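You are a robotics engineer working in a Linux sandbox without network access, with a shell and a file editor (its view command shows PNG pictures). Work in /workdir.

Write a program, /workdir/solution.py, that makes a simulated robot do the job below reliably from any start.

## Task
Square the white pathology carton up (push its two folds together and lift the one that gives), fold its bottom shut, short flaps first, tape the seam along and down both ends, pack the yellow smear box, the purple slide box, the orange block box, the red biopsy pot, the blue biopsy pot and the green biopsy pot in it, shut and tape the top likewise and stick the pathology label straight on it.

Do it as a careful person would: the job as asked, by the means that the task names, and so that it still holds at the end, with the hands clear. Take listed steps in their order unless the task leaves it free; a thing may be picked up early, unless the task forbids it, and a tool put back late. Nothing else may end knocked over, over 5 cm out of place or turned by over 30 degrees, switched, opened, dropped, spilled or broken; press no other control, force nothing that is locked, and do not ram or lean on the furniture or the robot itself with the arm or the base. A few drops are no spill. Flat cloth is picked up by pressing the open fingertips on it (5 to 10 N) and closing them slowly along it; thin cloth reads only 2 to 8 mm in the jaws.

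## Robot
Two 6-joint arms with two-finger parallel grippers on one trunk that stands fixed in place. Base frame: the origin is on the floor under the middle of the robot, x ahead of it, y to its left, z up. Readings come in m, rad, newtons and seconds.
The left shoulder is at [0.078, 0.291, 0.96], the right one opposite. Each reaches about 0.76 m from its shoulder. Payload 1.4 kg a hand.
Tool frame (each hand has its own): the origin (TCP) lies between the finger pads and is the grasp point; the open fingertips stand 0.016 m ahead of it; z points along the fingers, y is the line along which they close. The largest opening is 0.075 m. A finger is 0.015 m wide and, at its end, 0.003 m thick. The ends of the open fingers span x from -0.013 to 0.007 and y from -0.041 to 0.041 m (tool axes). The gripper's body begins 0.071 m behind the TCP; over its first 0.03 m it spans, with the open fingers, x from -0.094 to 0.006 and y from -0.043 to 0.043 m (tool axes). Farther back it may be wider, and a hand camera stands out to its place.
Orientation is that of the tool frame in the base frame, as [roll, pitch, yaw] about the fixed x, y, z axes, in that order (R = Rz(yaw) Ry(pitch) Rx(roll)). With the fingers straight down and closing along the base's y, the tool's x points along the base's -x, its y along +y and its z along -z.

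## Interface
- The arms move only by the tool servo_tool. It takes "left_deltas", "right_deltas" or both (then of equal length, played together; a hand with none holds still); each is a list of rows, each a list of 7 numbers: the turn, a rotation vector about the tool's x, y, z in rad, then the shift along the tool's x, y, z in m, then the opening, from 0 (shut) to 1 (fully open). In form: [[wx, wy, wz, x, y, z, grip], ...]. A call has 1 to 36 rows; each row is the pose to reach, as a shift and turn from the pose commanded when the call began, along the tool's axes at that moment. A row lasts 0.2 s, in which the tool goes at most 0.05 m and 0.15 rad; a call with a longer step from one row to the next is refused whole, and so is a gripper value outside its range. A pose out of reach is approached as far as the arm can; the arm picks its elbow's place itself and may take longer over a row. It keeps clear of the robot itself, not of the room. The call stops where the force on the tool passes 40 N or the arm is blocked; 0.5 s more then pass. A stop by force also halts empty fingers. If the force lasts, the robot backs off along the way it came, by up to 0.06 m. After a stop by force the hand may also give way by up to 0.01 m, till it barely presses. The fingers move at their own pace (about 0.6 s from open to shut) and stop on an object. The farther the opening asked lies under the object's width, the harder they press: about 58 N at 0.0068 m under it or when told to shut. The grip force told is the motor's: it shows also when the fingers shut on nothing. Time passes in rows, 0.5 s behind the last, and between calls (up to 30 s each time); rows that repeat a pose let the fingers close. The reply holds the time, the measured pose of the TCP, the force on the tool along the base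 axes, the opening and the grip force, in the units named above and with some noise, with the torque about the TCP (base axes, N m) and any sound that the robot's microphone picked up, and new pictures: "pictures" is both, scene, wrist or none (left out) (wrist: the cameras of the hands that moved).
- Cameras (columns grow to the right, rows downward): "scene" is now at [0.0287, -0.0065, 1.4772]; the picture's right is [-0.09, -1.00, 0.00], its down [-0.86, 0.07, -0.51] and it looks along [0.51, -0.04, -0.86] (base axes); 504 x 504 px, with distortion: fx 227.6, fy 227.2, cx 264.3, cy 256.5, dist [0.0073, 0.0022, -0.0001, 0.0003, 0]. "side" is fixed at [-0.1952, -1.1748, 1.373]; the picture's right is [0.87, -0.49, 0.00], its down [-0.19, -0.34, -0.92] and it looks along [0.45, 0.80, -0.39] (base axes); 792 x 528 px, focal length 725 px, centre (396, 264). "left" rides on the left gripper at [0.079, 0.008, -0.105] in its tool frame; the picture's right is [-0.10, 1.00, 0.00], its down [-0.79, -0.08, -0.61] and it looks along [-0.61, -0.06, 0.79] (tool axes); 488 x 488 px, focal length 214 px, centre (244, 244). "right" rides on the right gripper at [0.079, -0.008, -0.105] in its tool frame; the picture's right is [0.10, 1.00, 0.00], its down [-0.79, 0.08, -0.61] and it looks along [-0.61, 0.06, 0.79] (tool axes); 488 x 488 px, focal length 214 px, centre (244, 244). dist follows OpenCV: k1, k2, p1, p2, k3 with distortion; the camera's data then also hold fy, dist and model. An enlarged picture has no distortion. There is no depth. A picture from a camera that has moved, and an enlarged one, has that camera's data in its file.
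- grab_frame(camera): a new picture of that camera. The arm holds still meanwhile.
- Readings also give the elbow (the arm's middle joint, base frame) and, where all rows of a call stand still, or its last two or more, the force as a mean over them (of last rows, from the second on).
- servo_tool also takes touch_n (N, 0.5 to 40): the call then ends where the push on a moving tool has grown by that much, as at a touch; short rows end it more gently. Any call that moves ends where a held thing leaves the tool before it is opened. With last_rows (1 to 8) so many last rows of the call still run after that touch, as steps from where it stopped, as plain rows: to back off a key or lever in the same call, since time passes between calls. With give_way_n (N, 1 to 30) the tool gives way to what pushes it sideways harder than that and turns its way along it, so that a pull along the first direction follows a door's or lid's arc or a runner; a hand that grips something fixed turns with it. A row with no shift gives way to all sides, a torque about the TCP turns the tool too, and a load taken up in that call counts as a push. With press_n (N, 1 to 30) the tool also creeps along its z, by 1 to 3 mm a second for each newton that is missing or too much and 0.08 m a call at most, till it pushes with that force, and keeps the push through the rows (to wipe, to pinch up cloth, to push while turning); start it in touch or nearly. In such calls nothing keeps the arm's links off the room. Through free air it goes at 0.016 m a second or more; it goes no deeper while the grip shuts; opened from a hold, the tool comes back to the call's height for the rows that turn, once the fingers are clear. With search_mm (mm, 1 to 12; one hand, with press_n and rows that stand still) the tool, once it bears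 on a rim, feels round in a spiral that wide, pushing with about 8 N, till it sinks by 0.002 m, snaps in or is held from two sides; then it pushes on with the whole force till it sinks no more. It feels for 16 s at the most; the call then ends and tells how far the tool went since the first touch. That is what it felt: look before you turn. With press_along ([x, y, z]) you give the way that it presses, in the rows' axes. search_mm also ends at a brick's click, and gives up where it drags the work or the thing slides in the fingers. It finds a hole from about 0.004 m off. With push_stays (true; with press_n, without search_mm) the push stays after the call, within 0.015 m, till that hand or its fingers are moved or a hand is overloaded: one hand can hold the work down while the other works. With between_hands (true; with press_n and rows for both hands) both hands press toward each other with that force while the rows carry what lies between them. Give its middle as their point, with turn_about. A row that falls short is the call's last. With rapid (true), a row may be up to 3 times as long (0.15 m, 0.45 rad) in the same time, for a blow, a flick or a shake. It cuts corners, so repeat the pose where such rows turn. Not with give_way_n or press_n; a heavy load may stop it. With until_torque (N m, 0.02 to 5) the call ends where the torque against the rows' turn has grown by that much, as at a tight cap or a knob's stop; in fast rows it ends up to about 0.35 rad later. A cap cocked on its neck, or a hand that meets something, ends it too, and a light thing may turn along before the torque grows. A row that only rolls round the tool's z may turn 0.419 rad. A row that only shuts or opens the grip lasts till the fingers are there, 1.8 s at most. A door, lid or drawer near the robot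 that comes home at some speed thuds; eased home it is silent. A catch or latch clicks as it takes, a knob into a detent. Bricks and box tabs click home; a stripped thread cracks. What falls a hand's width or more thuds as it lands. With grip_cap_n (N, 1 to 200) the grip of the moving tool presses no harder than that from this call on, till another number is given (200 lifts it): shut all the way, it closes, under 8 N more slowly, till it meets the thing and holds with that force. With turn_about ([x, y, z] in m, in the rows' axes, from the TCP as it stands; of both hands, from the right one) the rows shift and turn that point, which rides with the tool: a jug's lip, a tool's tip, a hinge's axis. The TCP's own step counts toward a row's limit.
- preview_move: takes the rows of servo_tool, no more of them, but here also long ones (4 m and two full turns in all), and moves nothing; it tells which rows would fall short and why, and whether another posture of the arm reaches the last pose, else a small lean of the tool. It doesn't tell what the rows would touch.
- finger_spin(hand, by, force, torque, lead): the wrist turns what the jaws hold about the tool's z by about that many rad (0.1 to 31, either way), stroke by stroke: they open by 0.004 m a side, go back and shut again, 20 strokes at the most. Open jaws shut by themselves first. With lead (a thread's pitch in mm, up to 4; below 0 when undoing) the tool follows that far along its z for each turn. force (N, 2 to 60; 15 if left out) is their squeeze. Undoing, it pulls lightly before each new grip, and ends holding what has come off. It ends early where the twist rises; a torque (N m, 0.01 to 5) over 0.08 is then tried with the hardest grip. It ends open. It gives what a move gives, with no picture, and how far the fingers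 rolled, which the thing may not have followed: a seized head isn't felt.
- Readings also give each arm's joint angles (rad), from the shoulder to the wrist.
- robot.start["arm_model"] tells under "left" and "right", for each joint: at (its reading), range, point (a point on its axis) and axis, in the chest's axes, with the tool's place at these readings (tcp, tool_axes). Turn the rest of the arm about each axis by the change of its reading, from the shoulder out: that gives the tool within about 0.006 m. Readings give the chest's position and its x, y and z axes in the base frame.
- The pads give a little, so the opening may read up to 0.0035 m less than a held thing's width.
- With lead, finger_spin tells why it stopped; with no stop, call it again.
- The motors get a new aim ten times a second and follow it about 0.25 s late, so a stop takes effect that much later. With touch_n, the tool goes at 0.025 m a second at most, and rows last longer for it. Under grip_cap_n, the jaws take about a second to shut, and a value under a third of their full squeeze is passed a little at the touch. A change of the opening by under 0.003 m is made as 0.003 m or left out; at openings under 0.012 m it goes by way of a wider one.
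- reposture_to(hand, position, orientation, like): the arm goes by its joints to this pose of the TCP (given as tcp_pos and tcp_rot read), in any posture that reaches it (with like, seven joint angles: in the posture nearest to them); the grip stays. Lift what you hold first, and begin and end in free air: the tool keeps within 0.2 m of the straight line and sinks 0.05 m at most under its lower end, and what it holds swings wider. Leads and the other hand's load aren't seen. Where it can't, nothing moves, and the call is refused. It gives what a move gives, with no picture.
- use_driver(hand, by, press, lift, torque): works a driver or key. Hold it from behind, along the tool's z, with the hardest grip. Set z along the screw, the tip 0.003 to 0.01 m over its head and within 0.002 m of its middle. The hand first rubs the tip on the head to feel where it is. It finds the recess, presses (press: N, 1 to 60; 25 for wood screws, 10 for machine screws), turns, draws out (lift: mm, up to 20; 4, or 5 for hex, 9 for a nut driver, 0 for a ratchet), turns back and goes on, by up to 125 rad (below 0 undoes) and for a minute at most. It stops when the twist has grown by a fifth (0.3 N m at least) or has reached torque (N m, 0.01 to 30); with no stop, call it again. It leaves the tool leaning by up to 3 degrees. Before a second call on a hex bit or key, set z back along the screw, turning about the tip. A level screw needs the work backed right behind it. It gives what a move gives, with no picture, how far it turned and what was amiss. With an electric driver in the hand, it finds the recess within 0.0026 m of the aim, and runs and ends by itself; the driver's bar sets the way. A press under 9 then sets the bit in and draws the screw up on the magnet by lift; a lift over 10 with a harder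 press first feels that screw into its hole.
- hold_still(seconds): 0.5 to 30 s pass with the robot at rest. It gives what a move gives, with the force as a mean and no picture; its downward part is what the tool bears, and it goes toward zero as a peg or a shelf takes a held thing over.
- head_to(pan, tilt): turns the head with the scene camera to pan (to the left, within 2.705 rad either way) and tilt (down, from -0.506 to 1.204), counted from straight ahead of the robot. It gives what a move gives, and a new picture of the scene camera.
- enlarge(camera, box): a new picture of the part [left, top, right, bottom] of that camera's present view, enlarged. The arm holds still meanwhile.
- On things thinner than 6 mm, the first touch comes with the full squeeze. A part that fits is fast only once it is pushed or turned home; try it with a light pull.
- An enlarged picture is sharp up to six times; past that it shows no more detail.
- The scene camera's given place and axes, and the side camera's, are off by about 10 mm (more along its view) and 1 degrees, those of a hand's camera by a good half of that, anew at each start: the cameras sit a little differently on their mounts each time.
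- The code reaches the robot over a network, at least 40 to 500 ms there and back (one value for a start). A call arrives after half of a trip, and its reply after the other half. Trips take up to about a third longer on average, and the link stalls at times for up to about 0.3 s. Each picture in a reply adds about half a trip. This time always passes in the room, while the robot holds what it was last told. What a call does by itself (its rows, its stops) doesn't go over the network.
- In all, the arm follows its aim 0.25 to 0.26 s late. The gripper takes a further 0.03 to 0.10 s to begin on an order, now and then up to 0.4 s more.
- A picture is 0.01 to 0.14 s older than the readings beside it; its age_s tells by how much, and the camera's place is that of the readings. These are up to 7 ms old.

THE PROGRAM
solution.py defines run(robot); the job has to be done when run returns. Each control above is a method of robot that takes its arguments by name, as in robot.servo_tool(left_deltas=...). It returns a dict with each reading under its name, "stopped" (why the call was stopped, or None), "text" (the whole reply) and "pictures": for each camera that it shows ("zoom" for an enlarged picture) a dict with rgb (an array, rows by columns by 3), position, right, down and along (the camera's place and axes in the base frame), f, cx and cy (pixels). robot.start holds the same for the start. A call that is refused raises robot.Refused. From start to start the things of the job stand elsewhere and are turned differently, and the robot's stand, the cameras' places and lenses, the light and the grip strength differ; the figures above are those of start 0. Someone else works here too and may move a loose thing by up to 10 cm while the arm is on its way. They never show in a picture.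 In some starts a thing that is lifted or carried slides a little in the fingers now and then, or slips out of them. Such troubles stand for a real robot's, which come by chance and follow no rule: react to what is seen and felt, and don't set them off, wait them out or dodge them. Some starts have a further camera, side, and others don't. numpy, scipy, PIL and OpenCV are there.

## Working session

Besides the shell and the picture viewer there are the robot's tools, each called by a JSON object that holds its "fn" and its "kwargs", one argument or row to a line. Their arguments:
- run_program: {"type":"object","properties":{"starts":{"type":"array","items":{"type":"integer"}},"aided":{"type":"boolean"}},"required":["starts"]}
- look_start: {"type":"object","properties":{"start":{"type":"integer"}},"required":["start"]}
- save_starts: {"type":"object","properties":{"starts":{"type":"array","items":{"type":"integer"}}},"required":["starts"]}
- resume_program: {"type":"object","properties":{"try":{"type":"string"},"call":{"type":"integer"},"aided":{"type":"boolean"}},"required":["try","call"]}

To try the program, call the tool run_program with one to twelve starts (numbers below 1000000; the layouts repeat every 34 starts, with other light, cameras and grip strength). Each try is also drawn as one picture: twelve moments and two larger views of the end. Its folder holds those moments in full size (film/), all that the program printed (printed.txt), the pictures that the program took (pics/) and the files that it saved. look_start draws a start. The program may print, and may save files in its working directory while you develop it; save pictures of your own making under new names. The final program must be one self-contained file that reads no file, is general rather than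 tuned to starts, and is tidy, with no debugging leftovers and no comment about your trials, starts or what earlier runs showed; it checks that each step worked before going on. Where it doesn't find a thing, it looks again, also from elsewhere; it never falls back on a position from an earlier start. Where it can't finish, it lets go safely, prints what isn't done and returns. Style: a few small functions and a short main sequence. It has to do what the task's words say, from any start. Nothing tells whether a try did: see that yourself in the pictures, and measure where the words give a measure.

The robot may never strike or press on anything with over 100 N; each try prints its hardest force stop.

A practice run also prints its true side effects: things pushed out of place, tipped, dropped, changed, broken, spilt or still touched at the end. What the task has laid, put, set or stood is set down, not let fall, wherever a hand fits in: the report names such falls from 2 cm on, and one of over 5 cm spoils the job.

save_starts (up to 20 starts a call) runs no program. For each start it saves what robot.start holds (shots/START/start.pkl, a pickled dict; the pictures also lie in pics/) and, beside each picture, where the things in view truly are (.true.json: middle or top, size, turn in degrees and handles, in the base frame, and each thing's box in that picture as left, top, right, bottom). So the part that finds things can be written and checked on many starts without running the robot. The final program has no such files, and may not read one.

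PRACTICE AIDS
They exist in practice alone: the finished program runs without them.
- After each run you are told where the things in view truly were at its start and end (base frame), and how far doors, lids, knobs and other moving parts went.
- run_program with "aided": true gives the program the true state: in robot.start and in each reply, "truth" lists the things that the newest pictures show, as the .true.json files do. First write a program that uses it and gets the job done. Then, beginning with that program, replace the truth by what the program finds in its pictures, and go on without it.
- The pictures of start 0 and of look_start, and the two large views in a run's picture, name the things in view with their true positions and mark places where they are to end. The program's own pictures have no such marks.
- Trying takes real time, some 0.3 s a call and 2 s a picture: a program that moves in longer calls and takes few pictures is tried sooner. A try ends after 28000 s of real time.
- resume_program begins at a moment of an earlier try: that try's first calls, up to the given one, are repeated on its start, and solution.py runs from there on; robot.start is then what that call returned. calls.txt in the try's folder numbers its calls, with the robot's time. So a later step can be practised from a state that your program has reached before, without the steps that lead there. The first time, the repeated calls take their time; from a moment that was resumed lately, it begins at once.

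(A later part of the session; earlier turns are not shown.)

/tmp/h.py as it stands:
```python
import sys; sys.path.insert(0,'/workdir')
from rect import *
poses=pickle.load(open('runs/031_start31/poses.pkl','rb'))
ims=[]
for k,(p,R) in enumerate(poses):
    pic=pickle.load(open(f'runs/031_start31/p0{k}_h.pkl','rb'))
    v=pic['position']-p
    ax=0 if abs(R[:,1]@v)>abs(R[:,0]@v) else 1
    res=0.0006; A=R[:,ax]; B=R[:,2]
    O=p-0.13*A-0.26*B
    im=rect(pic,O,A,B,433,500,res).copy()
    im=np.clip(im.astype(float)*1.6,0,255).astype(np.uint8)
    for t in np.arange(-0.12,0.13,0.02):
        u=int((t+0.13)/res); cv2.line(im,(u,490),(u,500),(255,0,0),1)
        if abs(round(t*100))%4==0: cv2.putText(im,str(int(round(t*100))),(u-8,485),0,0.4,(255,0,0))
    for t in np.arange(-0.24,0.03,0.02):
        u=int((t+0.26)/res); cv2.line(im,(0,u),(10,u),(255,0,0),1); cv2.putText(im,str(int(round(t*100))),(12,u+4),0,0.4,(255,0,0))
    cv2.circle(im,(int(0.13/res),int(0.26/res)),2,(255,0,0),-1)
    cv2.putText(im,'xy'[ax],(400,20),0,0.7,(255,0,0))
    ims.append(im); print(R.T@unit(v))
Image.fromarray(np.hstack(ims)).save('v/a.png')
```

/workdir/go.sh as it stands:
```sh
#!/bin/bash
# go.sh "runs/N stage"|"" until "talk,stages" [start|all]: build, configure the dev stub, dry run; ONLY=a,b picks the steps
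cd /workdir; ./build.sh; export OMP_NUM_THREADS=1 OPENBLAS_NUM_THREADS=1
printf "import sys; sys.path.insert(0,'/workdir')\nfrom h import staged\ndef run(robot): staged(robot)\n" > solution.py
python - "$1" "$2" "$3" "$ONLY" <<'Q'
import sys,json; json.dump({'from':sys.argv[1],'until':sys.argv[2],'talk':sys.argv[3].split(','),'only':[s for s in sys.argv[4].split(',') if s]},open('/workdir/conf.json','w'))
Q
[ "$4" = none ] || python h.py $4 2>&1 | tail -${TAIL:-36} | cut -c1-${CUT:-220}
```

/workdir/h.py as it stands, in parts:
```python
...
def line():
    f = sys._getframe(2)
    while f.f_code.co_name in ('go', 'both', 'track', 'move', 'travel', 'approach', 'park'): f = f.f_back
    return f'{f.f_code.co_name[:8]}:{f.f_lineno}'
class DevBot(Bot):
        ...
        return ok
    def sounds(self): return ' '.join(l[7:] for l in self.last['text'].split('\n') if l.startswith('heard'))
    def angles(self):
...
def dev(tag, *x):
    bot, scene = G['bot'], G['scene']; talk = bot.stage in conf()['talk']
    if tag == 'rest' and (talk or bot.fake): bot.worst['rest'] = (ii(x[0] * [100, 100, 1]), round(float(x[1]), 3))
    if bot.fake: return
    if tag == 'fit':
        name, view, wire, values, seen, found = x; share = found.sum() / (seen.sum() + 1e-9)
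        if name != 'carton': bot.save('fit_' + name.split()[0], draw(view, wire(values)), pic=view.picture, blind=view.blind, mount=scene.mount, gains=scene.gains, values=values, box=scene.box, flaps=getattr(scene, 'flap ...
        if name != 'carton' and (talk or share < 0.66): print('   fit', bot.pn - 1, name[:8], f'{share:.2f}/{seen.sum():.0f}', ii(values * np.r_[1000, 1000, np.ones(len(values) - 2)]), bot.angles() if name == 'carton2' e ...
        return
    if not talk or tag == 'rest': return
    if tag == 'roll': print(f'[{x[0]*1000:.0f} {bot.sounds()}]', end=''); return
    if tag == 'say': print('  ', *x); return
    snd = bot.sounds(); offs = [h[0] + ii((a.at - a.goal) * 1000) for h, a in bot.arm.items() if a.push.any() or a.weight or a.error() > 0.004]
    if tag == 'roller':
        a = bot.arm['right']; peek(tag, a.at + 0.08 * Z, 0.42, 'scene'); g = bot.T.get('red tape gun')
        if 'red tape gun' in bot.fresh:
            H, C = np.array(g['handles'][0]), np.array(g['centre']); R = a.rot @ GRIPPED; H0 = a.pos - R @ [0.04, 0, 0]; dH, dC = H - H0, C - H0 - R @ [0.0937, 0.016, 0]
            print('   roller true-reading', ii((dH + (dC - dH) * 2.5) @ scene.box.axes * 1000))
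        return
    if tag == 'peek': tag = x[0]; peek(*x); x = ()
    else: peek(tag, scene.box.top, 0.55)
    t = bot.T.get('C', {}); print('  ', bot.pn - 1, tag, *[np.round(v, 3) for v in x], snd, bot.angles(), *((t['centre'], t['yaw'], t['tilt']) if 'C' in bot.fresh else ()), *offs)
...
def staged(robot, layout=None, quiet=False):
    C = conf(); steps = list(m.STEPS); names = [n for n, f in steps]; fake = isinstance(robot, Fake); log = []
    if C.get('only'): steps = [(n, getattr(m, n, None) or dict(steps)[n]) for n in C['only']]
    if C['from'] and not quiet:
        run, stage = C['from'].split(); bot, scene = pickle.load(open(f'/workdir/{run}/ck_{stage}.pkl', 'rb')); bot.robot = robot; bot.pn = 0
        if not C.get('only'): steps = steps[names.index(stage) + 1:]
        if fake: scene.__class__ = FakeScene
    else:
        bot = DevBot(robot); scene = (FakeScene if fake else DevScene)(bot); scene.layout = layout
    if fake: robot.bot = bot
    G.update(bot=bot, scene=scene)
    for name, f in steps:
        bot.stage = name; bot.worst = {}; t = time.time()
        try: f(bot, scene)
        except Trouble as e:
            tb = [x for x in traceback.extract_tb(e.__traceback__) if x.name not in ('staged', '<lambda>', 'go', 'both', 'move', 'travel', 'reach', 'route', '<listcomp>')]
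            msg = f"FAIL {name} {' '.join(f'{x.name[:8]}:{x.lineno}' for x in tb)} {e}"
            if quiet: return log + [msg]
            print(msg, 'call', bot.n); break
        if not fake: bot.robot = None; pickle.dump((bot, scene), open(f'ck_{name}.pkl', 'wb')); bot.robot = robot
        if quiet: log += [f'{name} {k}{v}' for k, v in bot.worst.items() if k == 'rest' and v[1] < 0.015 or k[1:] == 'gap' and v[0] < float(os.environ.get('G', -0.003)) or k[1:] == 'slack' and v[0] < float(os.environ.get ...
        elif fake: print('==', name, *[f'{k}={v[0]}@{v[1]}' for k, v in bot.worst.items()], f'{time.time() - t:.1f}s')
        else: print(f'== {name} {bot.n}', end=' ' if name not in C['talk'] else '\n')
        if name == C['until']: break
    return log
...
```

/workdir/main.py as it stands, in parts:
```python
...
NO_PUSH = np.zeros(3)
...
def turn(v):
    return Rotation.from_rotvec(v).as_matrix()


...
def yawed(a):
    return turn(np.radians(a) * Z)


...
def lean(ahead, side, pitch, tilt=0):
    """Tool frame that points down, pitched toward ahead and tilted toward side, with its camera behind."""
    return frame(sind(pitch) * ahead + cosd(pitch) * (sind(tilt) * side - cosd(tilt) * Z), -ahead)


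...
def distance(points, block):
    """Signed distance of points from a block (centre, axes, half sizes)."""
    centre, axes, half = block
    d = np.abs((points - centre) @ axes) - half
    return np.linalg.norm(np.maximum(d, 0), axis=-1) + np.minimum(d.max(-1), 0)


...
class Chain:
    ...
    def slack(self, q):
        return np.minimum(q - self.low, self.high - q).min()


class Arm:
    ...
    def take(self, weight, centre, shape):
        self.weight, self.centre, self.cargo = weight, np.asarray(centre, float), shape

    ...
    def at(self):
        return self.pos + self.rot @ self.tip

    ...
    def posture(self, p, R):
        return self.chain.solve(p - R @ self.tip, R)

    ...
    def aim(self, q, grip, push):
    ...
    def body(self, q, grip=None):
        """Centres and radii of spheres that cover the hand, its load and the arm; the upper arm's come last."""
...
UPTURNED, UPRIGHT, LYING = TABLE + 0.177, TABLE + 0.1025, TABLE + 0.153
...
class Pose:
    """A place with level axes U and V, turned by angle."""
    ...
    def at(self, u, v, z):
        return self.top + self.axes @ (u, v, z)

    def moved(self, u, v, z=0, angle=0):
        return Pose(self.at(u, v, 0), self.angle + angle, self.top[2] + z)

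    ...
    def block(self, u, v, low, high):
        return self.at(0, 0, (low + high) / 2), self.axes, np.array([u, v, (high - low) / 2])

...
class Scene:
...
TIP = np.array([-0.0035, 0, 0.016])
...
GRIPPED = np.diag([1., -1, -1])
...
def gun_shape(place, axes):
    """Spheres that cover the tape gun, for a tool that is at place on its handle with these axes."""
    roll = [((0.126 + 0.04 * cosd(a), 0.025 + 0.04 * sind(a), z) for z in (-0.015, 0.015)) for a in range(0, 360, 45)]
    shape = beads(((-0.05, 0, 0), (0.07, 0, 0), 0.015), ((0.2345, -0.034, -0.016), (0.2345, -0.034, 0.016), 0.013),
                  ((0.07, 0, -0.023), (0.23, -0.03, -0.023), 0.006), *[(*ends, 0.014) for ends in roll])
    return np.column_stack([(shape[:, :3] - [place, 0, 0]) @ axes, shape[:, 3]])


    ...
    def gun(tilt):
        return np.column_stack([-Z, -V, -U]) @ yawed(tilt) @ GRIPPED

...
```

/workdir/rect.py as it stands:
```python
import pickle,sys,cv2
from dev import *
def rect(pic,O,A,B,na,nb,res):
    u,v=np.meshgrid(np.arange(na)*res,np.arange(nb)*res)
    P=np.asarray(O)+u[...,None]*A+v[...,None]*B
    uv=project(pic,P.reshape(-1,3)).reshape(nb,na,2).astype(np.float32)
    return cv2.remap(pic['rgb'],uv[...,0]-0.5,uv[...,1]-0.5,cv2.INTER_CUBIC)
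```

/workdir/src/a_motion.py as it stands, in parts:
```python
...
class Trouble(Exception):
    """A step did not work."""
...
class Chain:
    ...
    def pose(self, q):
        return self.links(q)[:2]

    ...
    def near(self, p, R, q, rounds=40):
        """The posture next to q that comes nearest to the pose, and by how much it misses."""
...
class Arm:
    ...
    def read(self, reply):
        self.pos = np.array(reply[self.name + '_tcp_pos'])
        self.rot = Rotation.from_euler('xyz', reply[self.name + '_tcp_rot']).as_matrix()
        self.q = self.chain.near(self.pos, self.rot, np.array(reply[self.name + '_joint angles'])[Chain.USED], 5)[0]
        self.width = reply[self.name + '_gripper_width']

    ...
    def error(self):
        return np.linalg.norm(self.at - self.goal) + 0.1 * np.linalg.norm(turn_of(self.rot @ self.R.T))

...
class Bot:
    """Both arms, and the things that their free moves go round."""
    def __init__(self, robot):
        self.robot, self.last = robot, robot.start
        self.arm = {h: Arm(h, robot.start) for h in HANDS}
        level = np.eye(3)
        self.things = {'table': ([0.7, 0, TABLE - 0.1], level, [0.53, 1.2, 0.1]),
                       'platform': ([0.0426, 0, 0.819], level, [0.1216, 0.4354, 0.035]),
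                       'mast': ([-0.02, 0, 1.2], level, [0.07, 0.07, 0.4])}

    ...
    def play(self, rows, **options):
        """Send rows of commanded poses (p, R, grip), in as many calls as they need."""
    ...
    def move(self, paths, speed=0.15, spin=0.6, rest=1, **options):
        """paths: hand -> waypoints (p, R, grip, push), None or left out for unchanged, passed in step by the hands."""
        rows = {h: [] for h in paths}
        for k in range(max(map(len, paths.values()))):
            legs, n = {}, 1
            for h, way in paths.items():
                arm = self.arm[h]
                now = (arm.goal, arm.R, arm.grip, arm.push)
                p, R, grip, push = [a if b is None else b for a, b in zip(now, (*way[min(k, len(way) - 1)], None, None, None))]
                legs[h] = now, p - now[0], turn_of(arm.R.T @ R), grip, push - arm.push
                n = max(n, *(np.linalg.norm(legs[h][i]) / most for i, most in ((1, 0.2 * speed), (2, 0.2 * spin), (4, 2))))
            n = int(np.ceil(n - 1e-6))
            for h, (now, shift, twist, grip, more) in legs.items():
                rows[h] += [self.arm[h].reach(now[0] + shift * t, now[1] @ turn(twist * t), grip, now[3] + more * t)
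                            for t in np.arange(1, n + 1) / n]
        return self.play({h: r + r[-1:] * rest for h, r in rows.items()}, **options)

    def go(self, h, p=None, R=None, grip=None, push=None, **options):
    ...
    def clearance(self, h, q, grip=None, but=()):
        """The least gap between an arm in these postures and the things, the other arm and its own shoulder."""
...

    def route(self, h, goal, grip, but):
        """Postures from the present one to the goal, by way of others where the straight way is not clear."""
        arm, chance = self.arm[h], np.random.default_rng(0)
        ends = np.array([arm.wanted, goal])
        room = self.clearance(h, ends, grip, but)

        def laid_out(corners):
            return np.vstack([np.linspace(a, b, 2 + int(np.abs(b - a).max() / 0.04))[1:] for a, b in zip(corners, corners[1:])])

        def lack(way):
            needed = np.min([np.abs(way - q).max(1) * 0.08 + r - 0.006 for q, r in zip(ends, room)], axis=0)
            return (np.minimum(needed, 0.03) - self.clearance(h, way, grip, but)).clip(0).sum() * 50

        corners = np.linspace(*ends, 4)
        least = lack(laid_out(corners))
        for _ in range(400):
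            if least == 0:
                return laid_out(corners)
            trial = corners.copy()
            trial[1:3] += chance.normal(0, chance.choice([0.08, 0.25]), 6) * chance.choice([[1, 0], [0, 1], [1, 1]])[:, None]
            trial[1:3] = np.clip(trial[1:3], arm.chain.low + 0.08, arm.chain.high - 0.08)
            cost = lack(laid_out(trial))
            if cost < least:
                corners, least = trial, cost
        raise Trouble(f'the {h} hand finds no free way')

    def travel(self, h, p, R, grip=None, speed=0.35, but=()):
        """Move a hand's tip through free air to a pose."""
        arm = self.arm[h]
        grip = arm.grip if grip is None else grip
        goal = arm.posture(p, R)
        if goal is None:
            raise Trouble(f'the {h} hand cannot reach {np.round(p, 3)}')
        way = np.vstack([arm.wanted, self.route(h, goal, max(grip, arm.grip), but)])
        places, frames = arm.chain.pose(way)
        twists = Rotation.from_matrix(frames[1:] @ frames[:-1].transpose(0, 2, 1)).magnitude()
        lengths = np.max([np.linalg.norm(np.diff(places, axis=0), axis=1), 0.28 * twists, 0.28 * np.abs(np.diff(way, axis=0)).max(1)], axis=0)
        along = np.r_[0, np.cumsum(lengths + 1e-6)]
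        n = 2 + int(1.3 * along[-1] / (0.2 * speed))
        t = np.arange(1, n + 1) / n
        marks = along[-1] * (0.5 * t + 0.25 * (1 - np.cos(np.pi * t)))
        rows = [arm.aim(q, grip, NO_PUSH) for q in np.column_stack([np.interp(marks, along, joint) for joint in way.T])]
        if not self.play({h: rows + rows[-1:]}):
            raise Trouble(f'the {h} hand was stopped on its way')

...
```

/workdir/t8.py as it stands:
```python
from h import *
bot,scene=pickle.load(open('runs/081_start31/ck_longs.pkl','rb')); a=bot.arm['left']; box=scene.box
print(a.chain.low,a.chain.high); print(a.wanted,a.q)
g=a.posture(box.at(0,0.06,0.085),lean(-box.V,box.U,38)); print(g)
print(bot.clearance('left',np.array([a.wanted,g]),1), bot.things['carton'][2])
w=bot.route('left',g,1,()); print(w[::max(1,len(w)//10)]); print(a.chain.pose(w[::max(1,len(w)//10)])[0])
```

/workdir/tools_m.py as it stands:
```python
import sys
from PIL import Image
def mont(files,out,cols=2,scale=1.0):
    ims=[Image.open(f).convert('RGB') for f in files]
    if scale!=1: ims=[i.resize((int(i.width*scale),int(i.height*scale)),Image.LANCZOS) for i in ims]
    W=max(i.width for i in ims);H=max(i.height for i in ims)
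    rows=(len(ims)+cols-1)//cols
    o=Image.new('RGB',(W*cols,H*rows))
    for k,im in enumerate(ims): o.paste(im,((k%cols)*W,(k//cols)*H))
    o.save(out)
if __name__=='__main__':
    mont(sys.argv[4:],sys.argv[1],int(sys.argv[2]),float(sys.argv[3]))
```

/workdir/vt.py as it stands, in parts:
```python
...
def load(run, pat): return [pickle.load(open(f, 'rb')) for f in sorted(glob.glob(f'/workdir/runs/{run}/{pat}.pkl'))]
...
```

```bash
cd /workdir; python - <<'P'
f='/workdir/src/a_motion.py'; s=open(f).read()
i=s.index("    def route(self"); j=s.index("    def travel(self")
s=s[:i]+'''    def route(self, h, goal, grip, but):
        """Postures from the present one to the goal, by way of two others where the straight way is not clear."""
        arm, chance = self.arm[h], np.random.default_rng(0)
        ends = np.array([arm.wanted, goal])
        room = self.clearance(h, ends, grip, but)

        def judged(middle):
            corners = np.vstack([ends[0], middle, ends[1]])
            way = np.vstack([np.linspace(a, b, 2 + int(np.abs(b - a).max() / 0.04))[1:] for a, b in zip(corners, corners[1:])])
            wanted = np.min([np.abs(way - q).max(1) * 0.06 + r - 0.004 for q, r in zip(ends, room)], axis=0).clip(None, 0.03)
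            lack = (wanted - self.clearance(h, way, grip, but)).clip(0)
            cost = 80 * np.linalg.norm(lack) + np.linalg.norm(np.diff(corners, axis=0), axis=1).sum()
            return cost, (lack / np.maximum(wanted, 0.006)).max(), middle, way

        def raised(up, back):
            return np.array([arm.chain.near(p + up * Z - back * R[:, 2], R, q, 8)[0] for q, p, R in zip(ends, *arm.chain.pose(ends))])

        best = judged(np.linspace(*ends, 4)[1:3])
        if best[1] > 0.1:
            best = min([best] + [judged(raised(up, back)) for up in (0, 0.04, 0.08, 0.14) for back in (0, 0.05)], key=lambda way: way[0])
        for k in range(500):
            if best[1] < 0.1 + k / 1000:
                return best[3]
            trial = best[2] + chance.normal(0, chance.choice([0.04, 0.1, 0.25]), 6) * chance.choice([[1, 0], [0, 1], [1, 1]])[:, None]
            best = min(best, judged(np.clip(trial, arm.chain.low + 0.08, arm.chain.high - 0.08)), key=lambda way: way[0])
        raise Trouble(f'the {h} hand finds no free way')

'''+s[j:]
s=s.replace("""'mast': ([-0.02, 0, 1.2], level, [0.07, 0.07, 0.4])}""","""'mast': ([-0.02, 0, 1.2], level, [0.07, 0.07, 0.4]), 'head': ([0, 0, 1.5], level, [0.13, 0.13, 0.13])}""")
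s=s.replace("""            if off:
                self.play(""","""            if any(self.arm[h].error() > 0.07 for h in off):
                raise Trouble('a hand is held up')
            if off:
                self.play(""")
open(f,'w').write(s)
f='/workdir/h.py'; s=open(f).read()
s=s.replace("    def sounds(self)","""    def route(self, h, goal, grip, but):
        a = self.arm[h]; w = Bot.route(self, h, goal, grip, but); extra = np.linalg.norm(np.diff(np.vstack([a.wanted, w]), axis=0), axis=1).sum() - np.linalg.norm(goal - a.wanted)
        if extra > max(0.8, self.worst.get('detour', (0,))[0]): self.worst['detour'] = (round(float(extra), 1), line())
        return w
    def sounds(self)""")
s=s.replace("if k == 'rest' and v[1] < 0.015 or","if k == 'detour' and v[0] > 1.5 or k == 'rest' and v[1] < 0.015 or")
s=s.replace("    if tag == 'say': print('  ', *x); return","    if tag == 'say': print('  ', *[v if isinstance(v, str) else np.round(v, 3) for v in x]); return")
open(f,'w').write(s)
P
./go.sh "runs/081_start31 longs" tape "tape" 31; python t8.py | tail -10; cd runs/081_start31; python ../../tools_m.py ../../v/a.png 1 1 p030*.png
```

```text
== tape rgap=0.007@roll_alo:1194 rslack=0.259@take_gun:1140 detour=1.7@lay_gun:1152 lgap=0.021@tape:1229 lslack=0.878@tape:1248 0.7s
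 [0.337 0.059 1.001]
 [0.329 0.073 1.025]
 [0.351 0.063 1.038]
 [0.37  0.053 1.05 ]
 [0.385 0.044 1.061]
 [0.396 0.037 1.07 ]
 [0.403 0.031 1.078]
 [0.407 0.028 1.085]
 [0.407 0.027 1.092]
 [0.425 0.013 1.043]]
```

{"fn": "resume_program", "kwargs": {
  "try": "runs/081_start31",
  "call": 247,
  "aided": true
}}

```text
start 31: the program ran to its end; ended at 549 s after 62 calls; force stops 0; side effects: lab carton back bottom is still touched; lab gun is still touched; picture: runs/082_start31/film.png
truly, at the start (base frame, m): white pathology carton middle [0.418, -0.034, 0.742], turned -77.0 degrees; yellow smear box middle [0.347, 0.215, 0.755], turned 24.0 degrees; white pathology carton inside top [0.375, -0.044, 0.818], turned -77.0 degrees; purple slide box middle [0.283, 0.373, 0.759], turned 25.0 degrees; orange block box middle [0.315, 0.294, 0.761], turned 18.0 degrees; red biopsy pot middle [0.371, 0.408, 0.765], turned 22.0 degrees; blue biopsy pot middle [0.403, 0.33, 0.765], turned 22.0 degrees; green biopsy pot middle [0.435, 0.251, 0.765], turned 22.0 degrees; pathology label middle [0.34, -0.571, 0.815], turned -72.0 degrees; specimen tray middle [0.352, 0.309, 0.746], turned 22.0 degrees; white pathology carton left bottom flap middle [0.328, -0.019, 0.748], turned to 0.0 degrees (shut 90.0, open 0.0); white pathology carton front bottom flap middle [0.332, -0.054, 0.742], turned to 0.0 degrees (shut 90.0, open 0.0); white pathology carton left wall middle [0.41, 0.0, 0.748], turned to 2.0 degrees (shut 90.0, open 0.0); white pathology carton back bottom flap middle [0.366, -0.2, 0.751], turned to 0.0 degrees (shut 90.0, open 0.0); white pathology carton back wall middle [0.453, -0.18, 0.751], turned to 178.0 degrees (shut 90.0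, open 0.0); white pathology carton left top flap middle [0.493, 0.02, 0.748], turned to 0.0 degrees (shut 90.0, open 0.0)
truly, at the end (base frame, m): white pathology carton middle [0.452, -0.1, 0.866], turned -36.0 degrees; yellow smear box middle [0.347, 0.215, 0.755], turned 24.0 degrees; white pathology carton inside top [0.497, -0.038, 0.911], turned -36.0 degrees; purple slide box middle [0.283, 0.373, 0.759], turned 25.0 degrees; orange block box middle [0.315, 0.294, 0.761], turned 18.0 degrees; red biopsy pot middle [0.371, 0.408, 0.765], turned 22.0 degrees; blue biopsy pot middle [0.403, 0.33, 0.765], turned 22.0 degrees; green biopsy pot middle [0.435, 0.251, 0.765], turned 22.0 degrees; pathology label middle [0.34, -0.571, 0.815], turned -72.0 degrees; white pathology carton back bottom flap middle [0.521, -0.008, 0.917], turned to 90.3 degrees (shut 90.0, open 0.0); white pathology carton back wall middle [0.544, 0.023, 0.866], turned to 90.7 degrees (shut 90.0, open 0.0); red tape gun middle [0.37, 0.052, 1.046], turned -34.0 degrees; white pathology carton left bottom flap middle [0.438, 0.004, 0.913], turned to 90.0 degrees (shut 90.0, open 0.0); white pathology carton front bottom flap middle [0.474, -0.07, 0.917], turned to 90.3 degrees (shut 90.0, open 0.0); white pathology carton right bottom flap middle [0.557, -0.082, 0.913], turned to 90.0 degrees (shut 90.0, open 0.0); white pathology carton left wall middle [0.407, 0.027, 0.866], turned to 89.3 degrees (shut 90.0, open 0.0)
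truly, parts that move: white pathology carton left bottom flap turns from 90 (shut) to 0 (open) degrees: 0 at the start, 0 to 149.1 on the way, 90 at the end; white pathology carton front bottom flap turns from 90 (shut) to 0 (open) degrees: 0 at the start, -3.6 to 90.3 on the way, 90.3 at the end; white pathology carton left wall turns from 90 (shut) to 0 (open) degrees: 2 at the start, 2 to 135 on the way, 89.3 at the end; white pathology carton back bottom flap turns from 90 (shut) to 0 (open) degrees: 0 at the start, -14.5 to 90.3 on the way, 90.3 at the end; white pathology carton back wall turns from 90 (shut) to 0 (open) degrees: 178 at the start, 45 to 178 on the way, 90.7 at the end; white pathology carton left top flap turns from 90 (shut) to 0 (open) degrees: 0 at the start, 0 to 0 on the way, -0 at the end; white pathology carton front top flap turns from 90 (shut) to 0 (open) degrees: 0 at the start, -2.3 to 1.5 on the way, 0.7 at the end; white pathology carton right top flap turns from 90 (shut) to 0 (open) degrees: -0 at the start, -0 to -0 on the way, 0 at the end
   fit 0 tape gun 0.83/150 [297 -389 53] 
   fit 1 tape gun 0.90/122 [295 -388 53] 
   fit 2 carton2 0.84/329 [493 -37 54 1 34 83 40 91] bbf=36 fbf=39 lbf=87 ltf=-0 lw=89
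   fit 3 carton2 0.90/277 [494 -38 54 0 34 78 39 0] bbf=36 bw=91 fbf=39 lbf=87 lw=89 rbf=87
   4 held  bbf=90 bw=91 fbf=90 lbf=90 lw=89 rbf=90 [0.45, -0.101, 0.866] -36.0 90 l[-3 -1 -6] r[2 -2 -1]
   fit 5 carton2 0.94/264 [493 -38 54 0 87 93 87 41] bbf=90 bw=91 fbf=90 lbf=90 lw=89 rbf=90
   roller true-reading [-2 0 1]
[0 ][0 rip][1 ][2 ][2 rip][0 ][2 rip][2 rip][2 rip][2 rip][3 rip]   7 beside  bbf=90 bw=91 fbf=90 lbf=90 lw=89 rbf=90 [0.451, -0.1, 0.866] -36.0 90 l[-1 1 -9] r[-3 1 0]
[2 rip][2 rip][1 rip][-1 rip][-1 rip][-1 rip]   roller true-reading [13 1 1]
   NOTE 306 tape ['right hand out of reach, approached as far as the arm can: row 9 (row 9: the arm would meet the other arm; short by 0.008 m and 0.017 rad)']
[8 ][21 ][71 rip]FAIL tape tape:1239 roll_alo:1198 the roller lost the carton call 309
```

```bash
cd /workdir/runs/082_start31; python ../../tools_m.py ../../v/a.png 3 0.75 p006*.png p008*.png p007*.png film/$(ls film | tail -3 | head -1) film/$(ls film | tail -2 | head -1) film/$(ls film | tail -1); ls film
```

```text
00_95s.png
01_116s.png
02_142s.png
03_177s.png
04_214s.png
05_255s.png
06_304s.png
07_357s.png
08_417s.png
09_465s.png
10_500s.png
11_549s.png
```

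View /workdir/v/a.png

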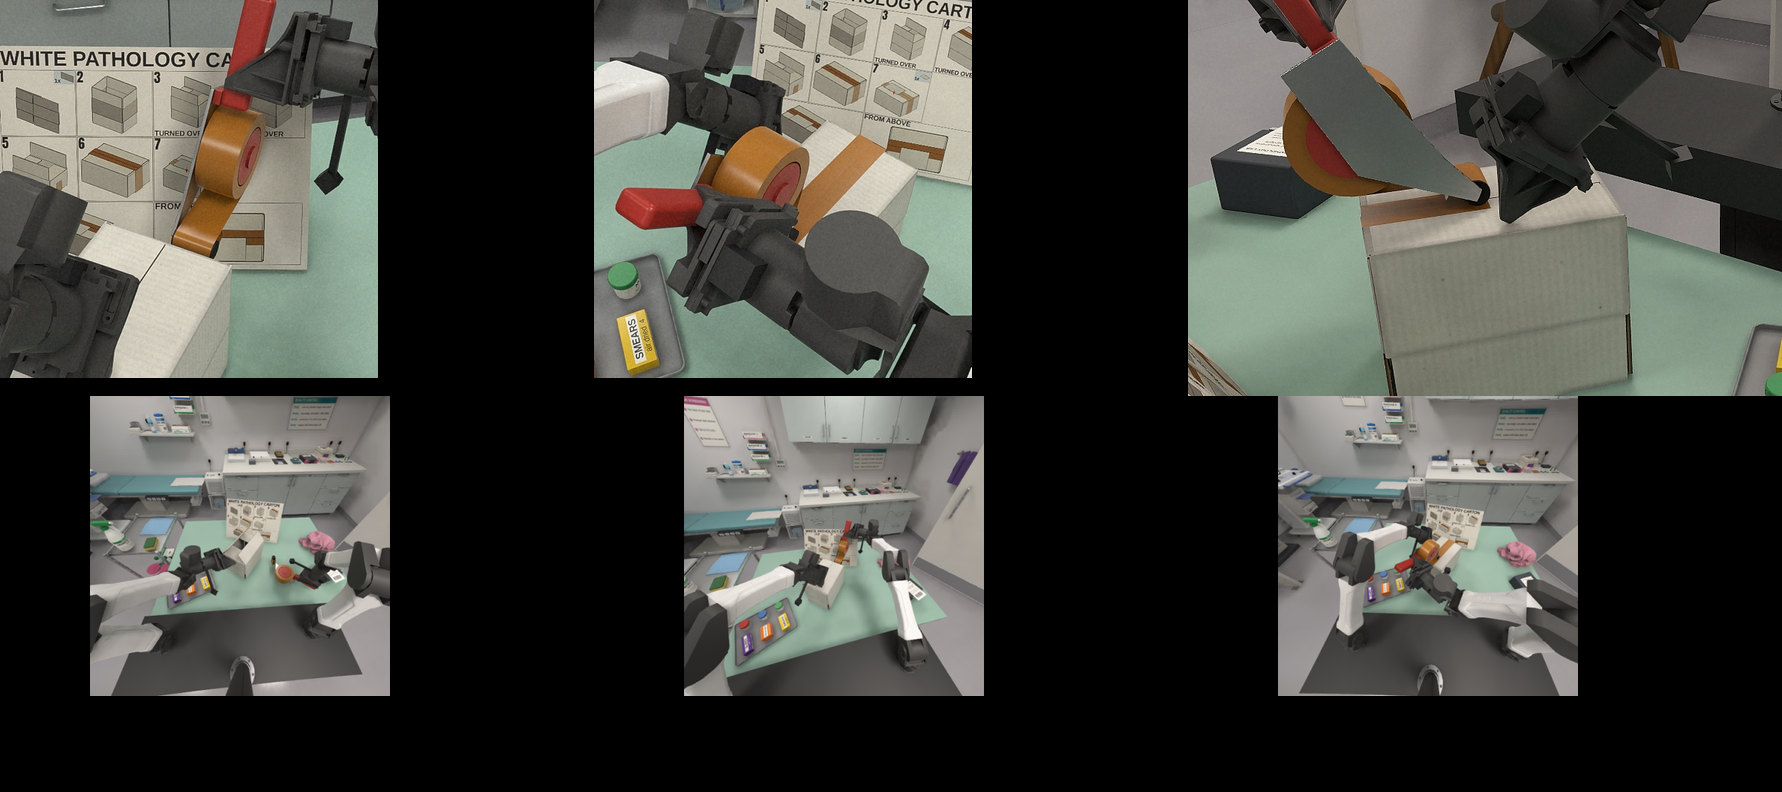

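```bash
cd /workdir; cat > s2.py <<'P'
from h import *
from scipy.optimize import differential_evolution, minimize
start=pickle.load(open('shots/31/start.pkl','rb')); bot=Bot(type('R',(),{'start':start})); L,Rr=bot.arm['left'],bot.arm['right']
Rr.take(4.1,np.array([0.077,0.01,0])@GRIPPED,gun_shape(0.04,GRIPPED)); Rr.tip=np.array([0.1945,-0.034,0.002])@GRIPPED; Rr.grip=0.3; L.tip=TIP; L.grip=0
def gaps(ql,qr,skip=0):
    a,ra=L.body(ql); b,rb=Rr.body(qr); D=np.linalg.norm(a[:,None]-b[None],axis=-1)-ra[:,None]-rb[None]; nh=len(L.FINGER)*2+len(L.PALM); nc=len(Rr.cargo)
    cargo=np.zeros(len(b),bool); cargo[nh:nh+nc]=True
    return D[:,~cargo].min(),D[:,cargo].min()
def ev(x,rim,W=20,show=False):
    cx,cy,th,u,v,yaw,pitch,tilt=x; box=Pose((cx,cy),th,rim); U,V=box.U,box.V; gun=lambda t: np.column_stack([-Z,-V,-U])@yawed(t)@GRIPPED
    F=box.moved(0,0,0,yaw); ql=L.posture(box.at(u,v,0.003),lean(-F.V,F.U,pitch,tilt))
    if ql is None: return -1
    L.aim(ql,0,-W*Z+4*V); al=L.asked; out=[L.chain.slack(al)*0.3]
    for (vv,z,t,push,hold) in ((-0.165,-0.047,-25,NO_PUSH,0),(-0.125,-0.05,-25,7*V,0),(-0.125,0.02,-25,NO_PUSH,0),(0.098,0.014,42,-8*Z,1),(0.134,0.008,52,NO_PUSH,1),(0.125,-0.052,54,-6*V,1),(0.16,0.03,45,NO_PUSH,1)):
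        q=Rr.posture(box.at(0,vv,z),gun(t))
        if q is None: return -0.5
        Rr.way*=0; Rr.aim(q,0.3,push); out.append(Rr.chain.slack(Rr.asked)*0.3)
        c,r=Rr.body(q); out.append(min((distance(c,b)-r)[:-6].min() for k,b in bot.things.items() if k!='table')+0.01)
        if hold:
            g=gaps(ql,q); out+=[g[0],g[1]+0.02,gaps(al,Rr.asked)[0]]
    if show: print(np.round(x,3),np.round(out,3))
    return min(out)
if __name__=='__main__':
    ev([.493,-.038,54,.062,0,0,42,-22],UPTURNED,24,True)
    for rim in (UPTURNED,UPRIGHT):
      for bounds in ([(.45,.53),(-.08,0),(45,80),(.05,.065),(-.09,.05),(-50,50),(15,55),(-45,10)],):
        rng=np.random.default_rng(0); lo,hi=np.array(bounds).T; x=np.array([.493,-.038,54,.062,0,0,42,-22]); f=ev(x,rim)
        for k in range(700):
            y=np.clip(x+rng.normal(0,1,8)*(hi-lo)*rng.choice([.03,.1,.2])*(rng.random(8)<.5),lo,hi); g=ev(y,rim)
            if g>f: x,f=y,g
        print(rim,round(f,3)); ev(x,rim,20,True)
P
OMP_NUM_THREADS=1 python s2.py
```

```text
[  0.493  -0.038  54.      0.062   0.      0.     42.    -22.   ] [0.224 0.149 0.242 0.137 0.266 0.166 0.271 0.222 0.089 0.04  0.045 0.042 0.202 0.045 0.049 0.039 0.02  0.12  0.046 0.1   0.047 0.043 0.268 0.043 0.029 0.028 0.025]
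0.917 0.058
[  0.509  -0.08   53.879   0.065  -0.057 -19.7    54.059 -35.675] [0.135 0.074 0.209 0.116 0.254 0.144 0.255 0.194 0.11  0.077 0.085 0.092 0.189 0.061 0.059 0.075 0.093 0.107 0.063 0.064 0.07  0.069 0.235 0.058 0.068 0.077 0.134]
0.8425 0.041
[  0.503  -0.005  53.781   0.065   0.05   -4.394  39.2   -44.704] [0.258 0.167 0.226 0.156 0.247 0.185 0.26  0.197 0.085 0.085 0.062 0.093 0.113 0.045 0.083 0.059 0.053 0.042 0.046 0.098 0.072 0.096 0.177 0.042 0.065 0.041 0.041]
```

```bash
cd /workdir; python - <<'P'
from s2 import *
for hold in ((.063,0,-10,42,-40),(.063,0,-20,45,-35),(.063,0.02,0,35,-42),(.063,-0.03,-10,42,-40)):
  print(hold)
  for rim in (UPTURNED,UPRIGHT):
    print(*[round(ev([*c,*hold],rim,20),3) for c in ((.497,-.025,54),(.497,-.045,54),(.49,-.005,54),(.51,-.045,54),(.52,-.04,50),(.497,-.025,50),(.497,-.025,58),(.48,-.03,54))])
ev([.497,-.025,54,.063,0,-10,42,-40],UPTURNED,20,True);ev([.497,-.025,54,.063,0,-10,42,-40],UPRIGHT,20,True)
P
```

```text
(0.063, 0, -10, 42, -40)
0.038 0.046 0.033 0.043 0.026 0.019 -0.5 0.033
0.025 0.01 0.03 0.011 0.022 0.018 0.004 0.02
(0.063, 0, -20, 45, -35)
0.036 0.046 0.029 0.044 -1 0.016 -0.5 0.033
0.025 0.01 0.028 0.011 0.019 0.019 0.004 0.02
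(0.063, 0.02, 0, 35, -42)
0.042 0.046 0.032 0.046 0.023 0.022 -0.5 0.033
0.025 0.01 0.033 0.011 0.025 0.022 0.004 0.02
(0.063, -0.03, -10, 42, -40)
0.03 0.041 0.021 0.041 -1 0.014 -0.5 0.033
0.025 0.01 0.025 0.011 -1 0.012 0.004 0.02
[  0.497  -0.025  54.      0.063   0.    -10.     42.    -40.   ] [0.19  0.156 0.24  0.144 0.264 0.173 0.268 0.236 0.087 0.063 0.07  0.073 0.203 0.045 0.053 0.043 0.042 0.124 0.047 0.088 0.054 0.071 0.268 0.042 0.04  0.047 0.051]
[  0.497  -0.025  54.      0.063   0.    -10.     42.    -40.   ] [0.268 0.156 0.23  0.144 0.25  0.173 0.263 0.185 0.088 0.074 0.066 0.082 0.103 0.046 0.081 0.049 0.044 0.025 0.047 0.109 0.081 0.085 0.171 0.043 0.058 0.042 0.035]
```

```bash
cd /workdir; cat > s3.py <<'P'
from s2 import *
def ev(x,rim,W=18,show=False,T=50):
    cx,cy,th,u,v,yaw,pitch,tilt,gp=x; box=Pose((cx,cy),th,rim); U,V=box.U,box.V; A=turn([0,np.radians(gp),0])@GRIPPED
    Rr.take(4.1,np.array([0.077,0.01,0])@A,gun_shape(0.04,A)); Rr.tip=np.array([0.1945,-0.034,0.002])@A
    gun=lambda t: np.column_stack([-Z,-V,-U])@yawed(t)@A
    F=box.moved(0,0,0,yaw); ql=L.posture(box.at(u,v,0.003),lean(-F.V,F.U,pitch,tilt))
    if ql is None: return -1
    L.aim(ql,0,-W*Z+4*V); al=L.asked; out=[L.chain.slack(L.wanted)*0.3]; blk=box.block(.078,.113,-.18,0); q=None; ncam=2*len(L.FINGER)+len(L.PALM)
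    for (vv,z,t,push,hold) in ((-0.15,-0.047,-25,NO_PUSH,0),(-0.125,-0.05,-25,7*V,0),(-0.135,0.02,-25,NO_PUSH,0),(0.098,0.014,38,-8*Z,1),(0.134,0.008,T-4,NO_PUSH,1),(0.125,-0.052,T,-6*V,1),(0.145,0.0,T-8,NO_PUSH,1)):
        q=Rr.posture(box.at(0,vv,z),gun(t))
        if q is None: return -0.5
        Rr.way*=0; Rr.aim(q,0.3,push); c,r=Rr.body(q)
        o=[min(Rr.chain.slack(q),Rr.chain.high[2]-q[2]-0.35)*0.25,min((distance(c,b)-r)[:-6].min() for k,b in bot.things.items() if k!='table')+0.035,(distance(c[:ncam],blk)-r[:ncam]).min()+0.04]
        if hold: g=gaps(ql,q); o+=[g[0],g[1]+0.025,gaps(al,Rr.asked)[0]]
        out+=o
        if show: print('  ',np.round(o,3))
    return min(out)
if __name__=='__main__':
    rim=(UPTURNED,UPRIGHT)[int(sys.argv[1])]
    bounds=[(.47,.53),(-.06,0),(45,80),(.06,.064),(-.05,.05),(-40,30),(25,48),(-40,-10),(-20,22)]
    rng=np.random.default_rng(0); lo,hi=np.array(bounds).T; x=np.array([.497,-.035,54,.063,0,-10,42,-38,0]); f=ev(x,rim)
    for k in range(900):
        y=np.clip(x+rng.normal(0,1,9)*(hi-lo)*rng.choice([.03,.1,.2])*(rng.random(9)<.5),lo,hi); g=ev(y,rim)
        if g>f: x,f=y,g
    print(rim,round(f,3),x); ev(x,rim,18,True)
P
export OMP_NUM_THREADS=1; python s3.py 0 > /tmp/a & python s3.py 1; wait; cat /tmp/a
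```

```text
0.8425 0.066 [  0.491  -0.021  57.201   0.063   0.047 -13.415  38.531 -40.     -8.95 ]
   [0.118 0.247 0.157]
   [0.123 0.268 0.134]
   [0.121 0.261 0.184]
   [0.091 0.112 0.164 0.095 0.069 0.106]
   [0.088 0.069 0.173 0.097 0.086 0.073]
   [0.066 0.067 0.129 0.114 0.095 0.113]
   [0.089 0.072 0.172 0.097 0.088 0.066]
0.917 0.069 [  0.5    -0.042  55.209   0.063   0.024 -26.756  48.    -39.22   -3.267]
   [0.122 0.261 0.147]
   [0.127 0.281 0.124]
   [0.073 0.259 0.172]
   [0.12  0.127 0.152 0.084 0.084 0.09 ]
   [0.108 0.084 0.161 0.069 0.077 0.067]
   [0.069 0.081 0.116 0.099 0.078 0.086]
   [0.109 0.086 0.159 0.069 0.08  0.072]
```

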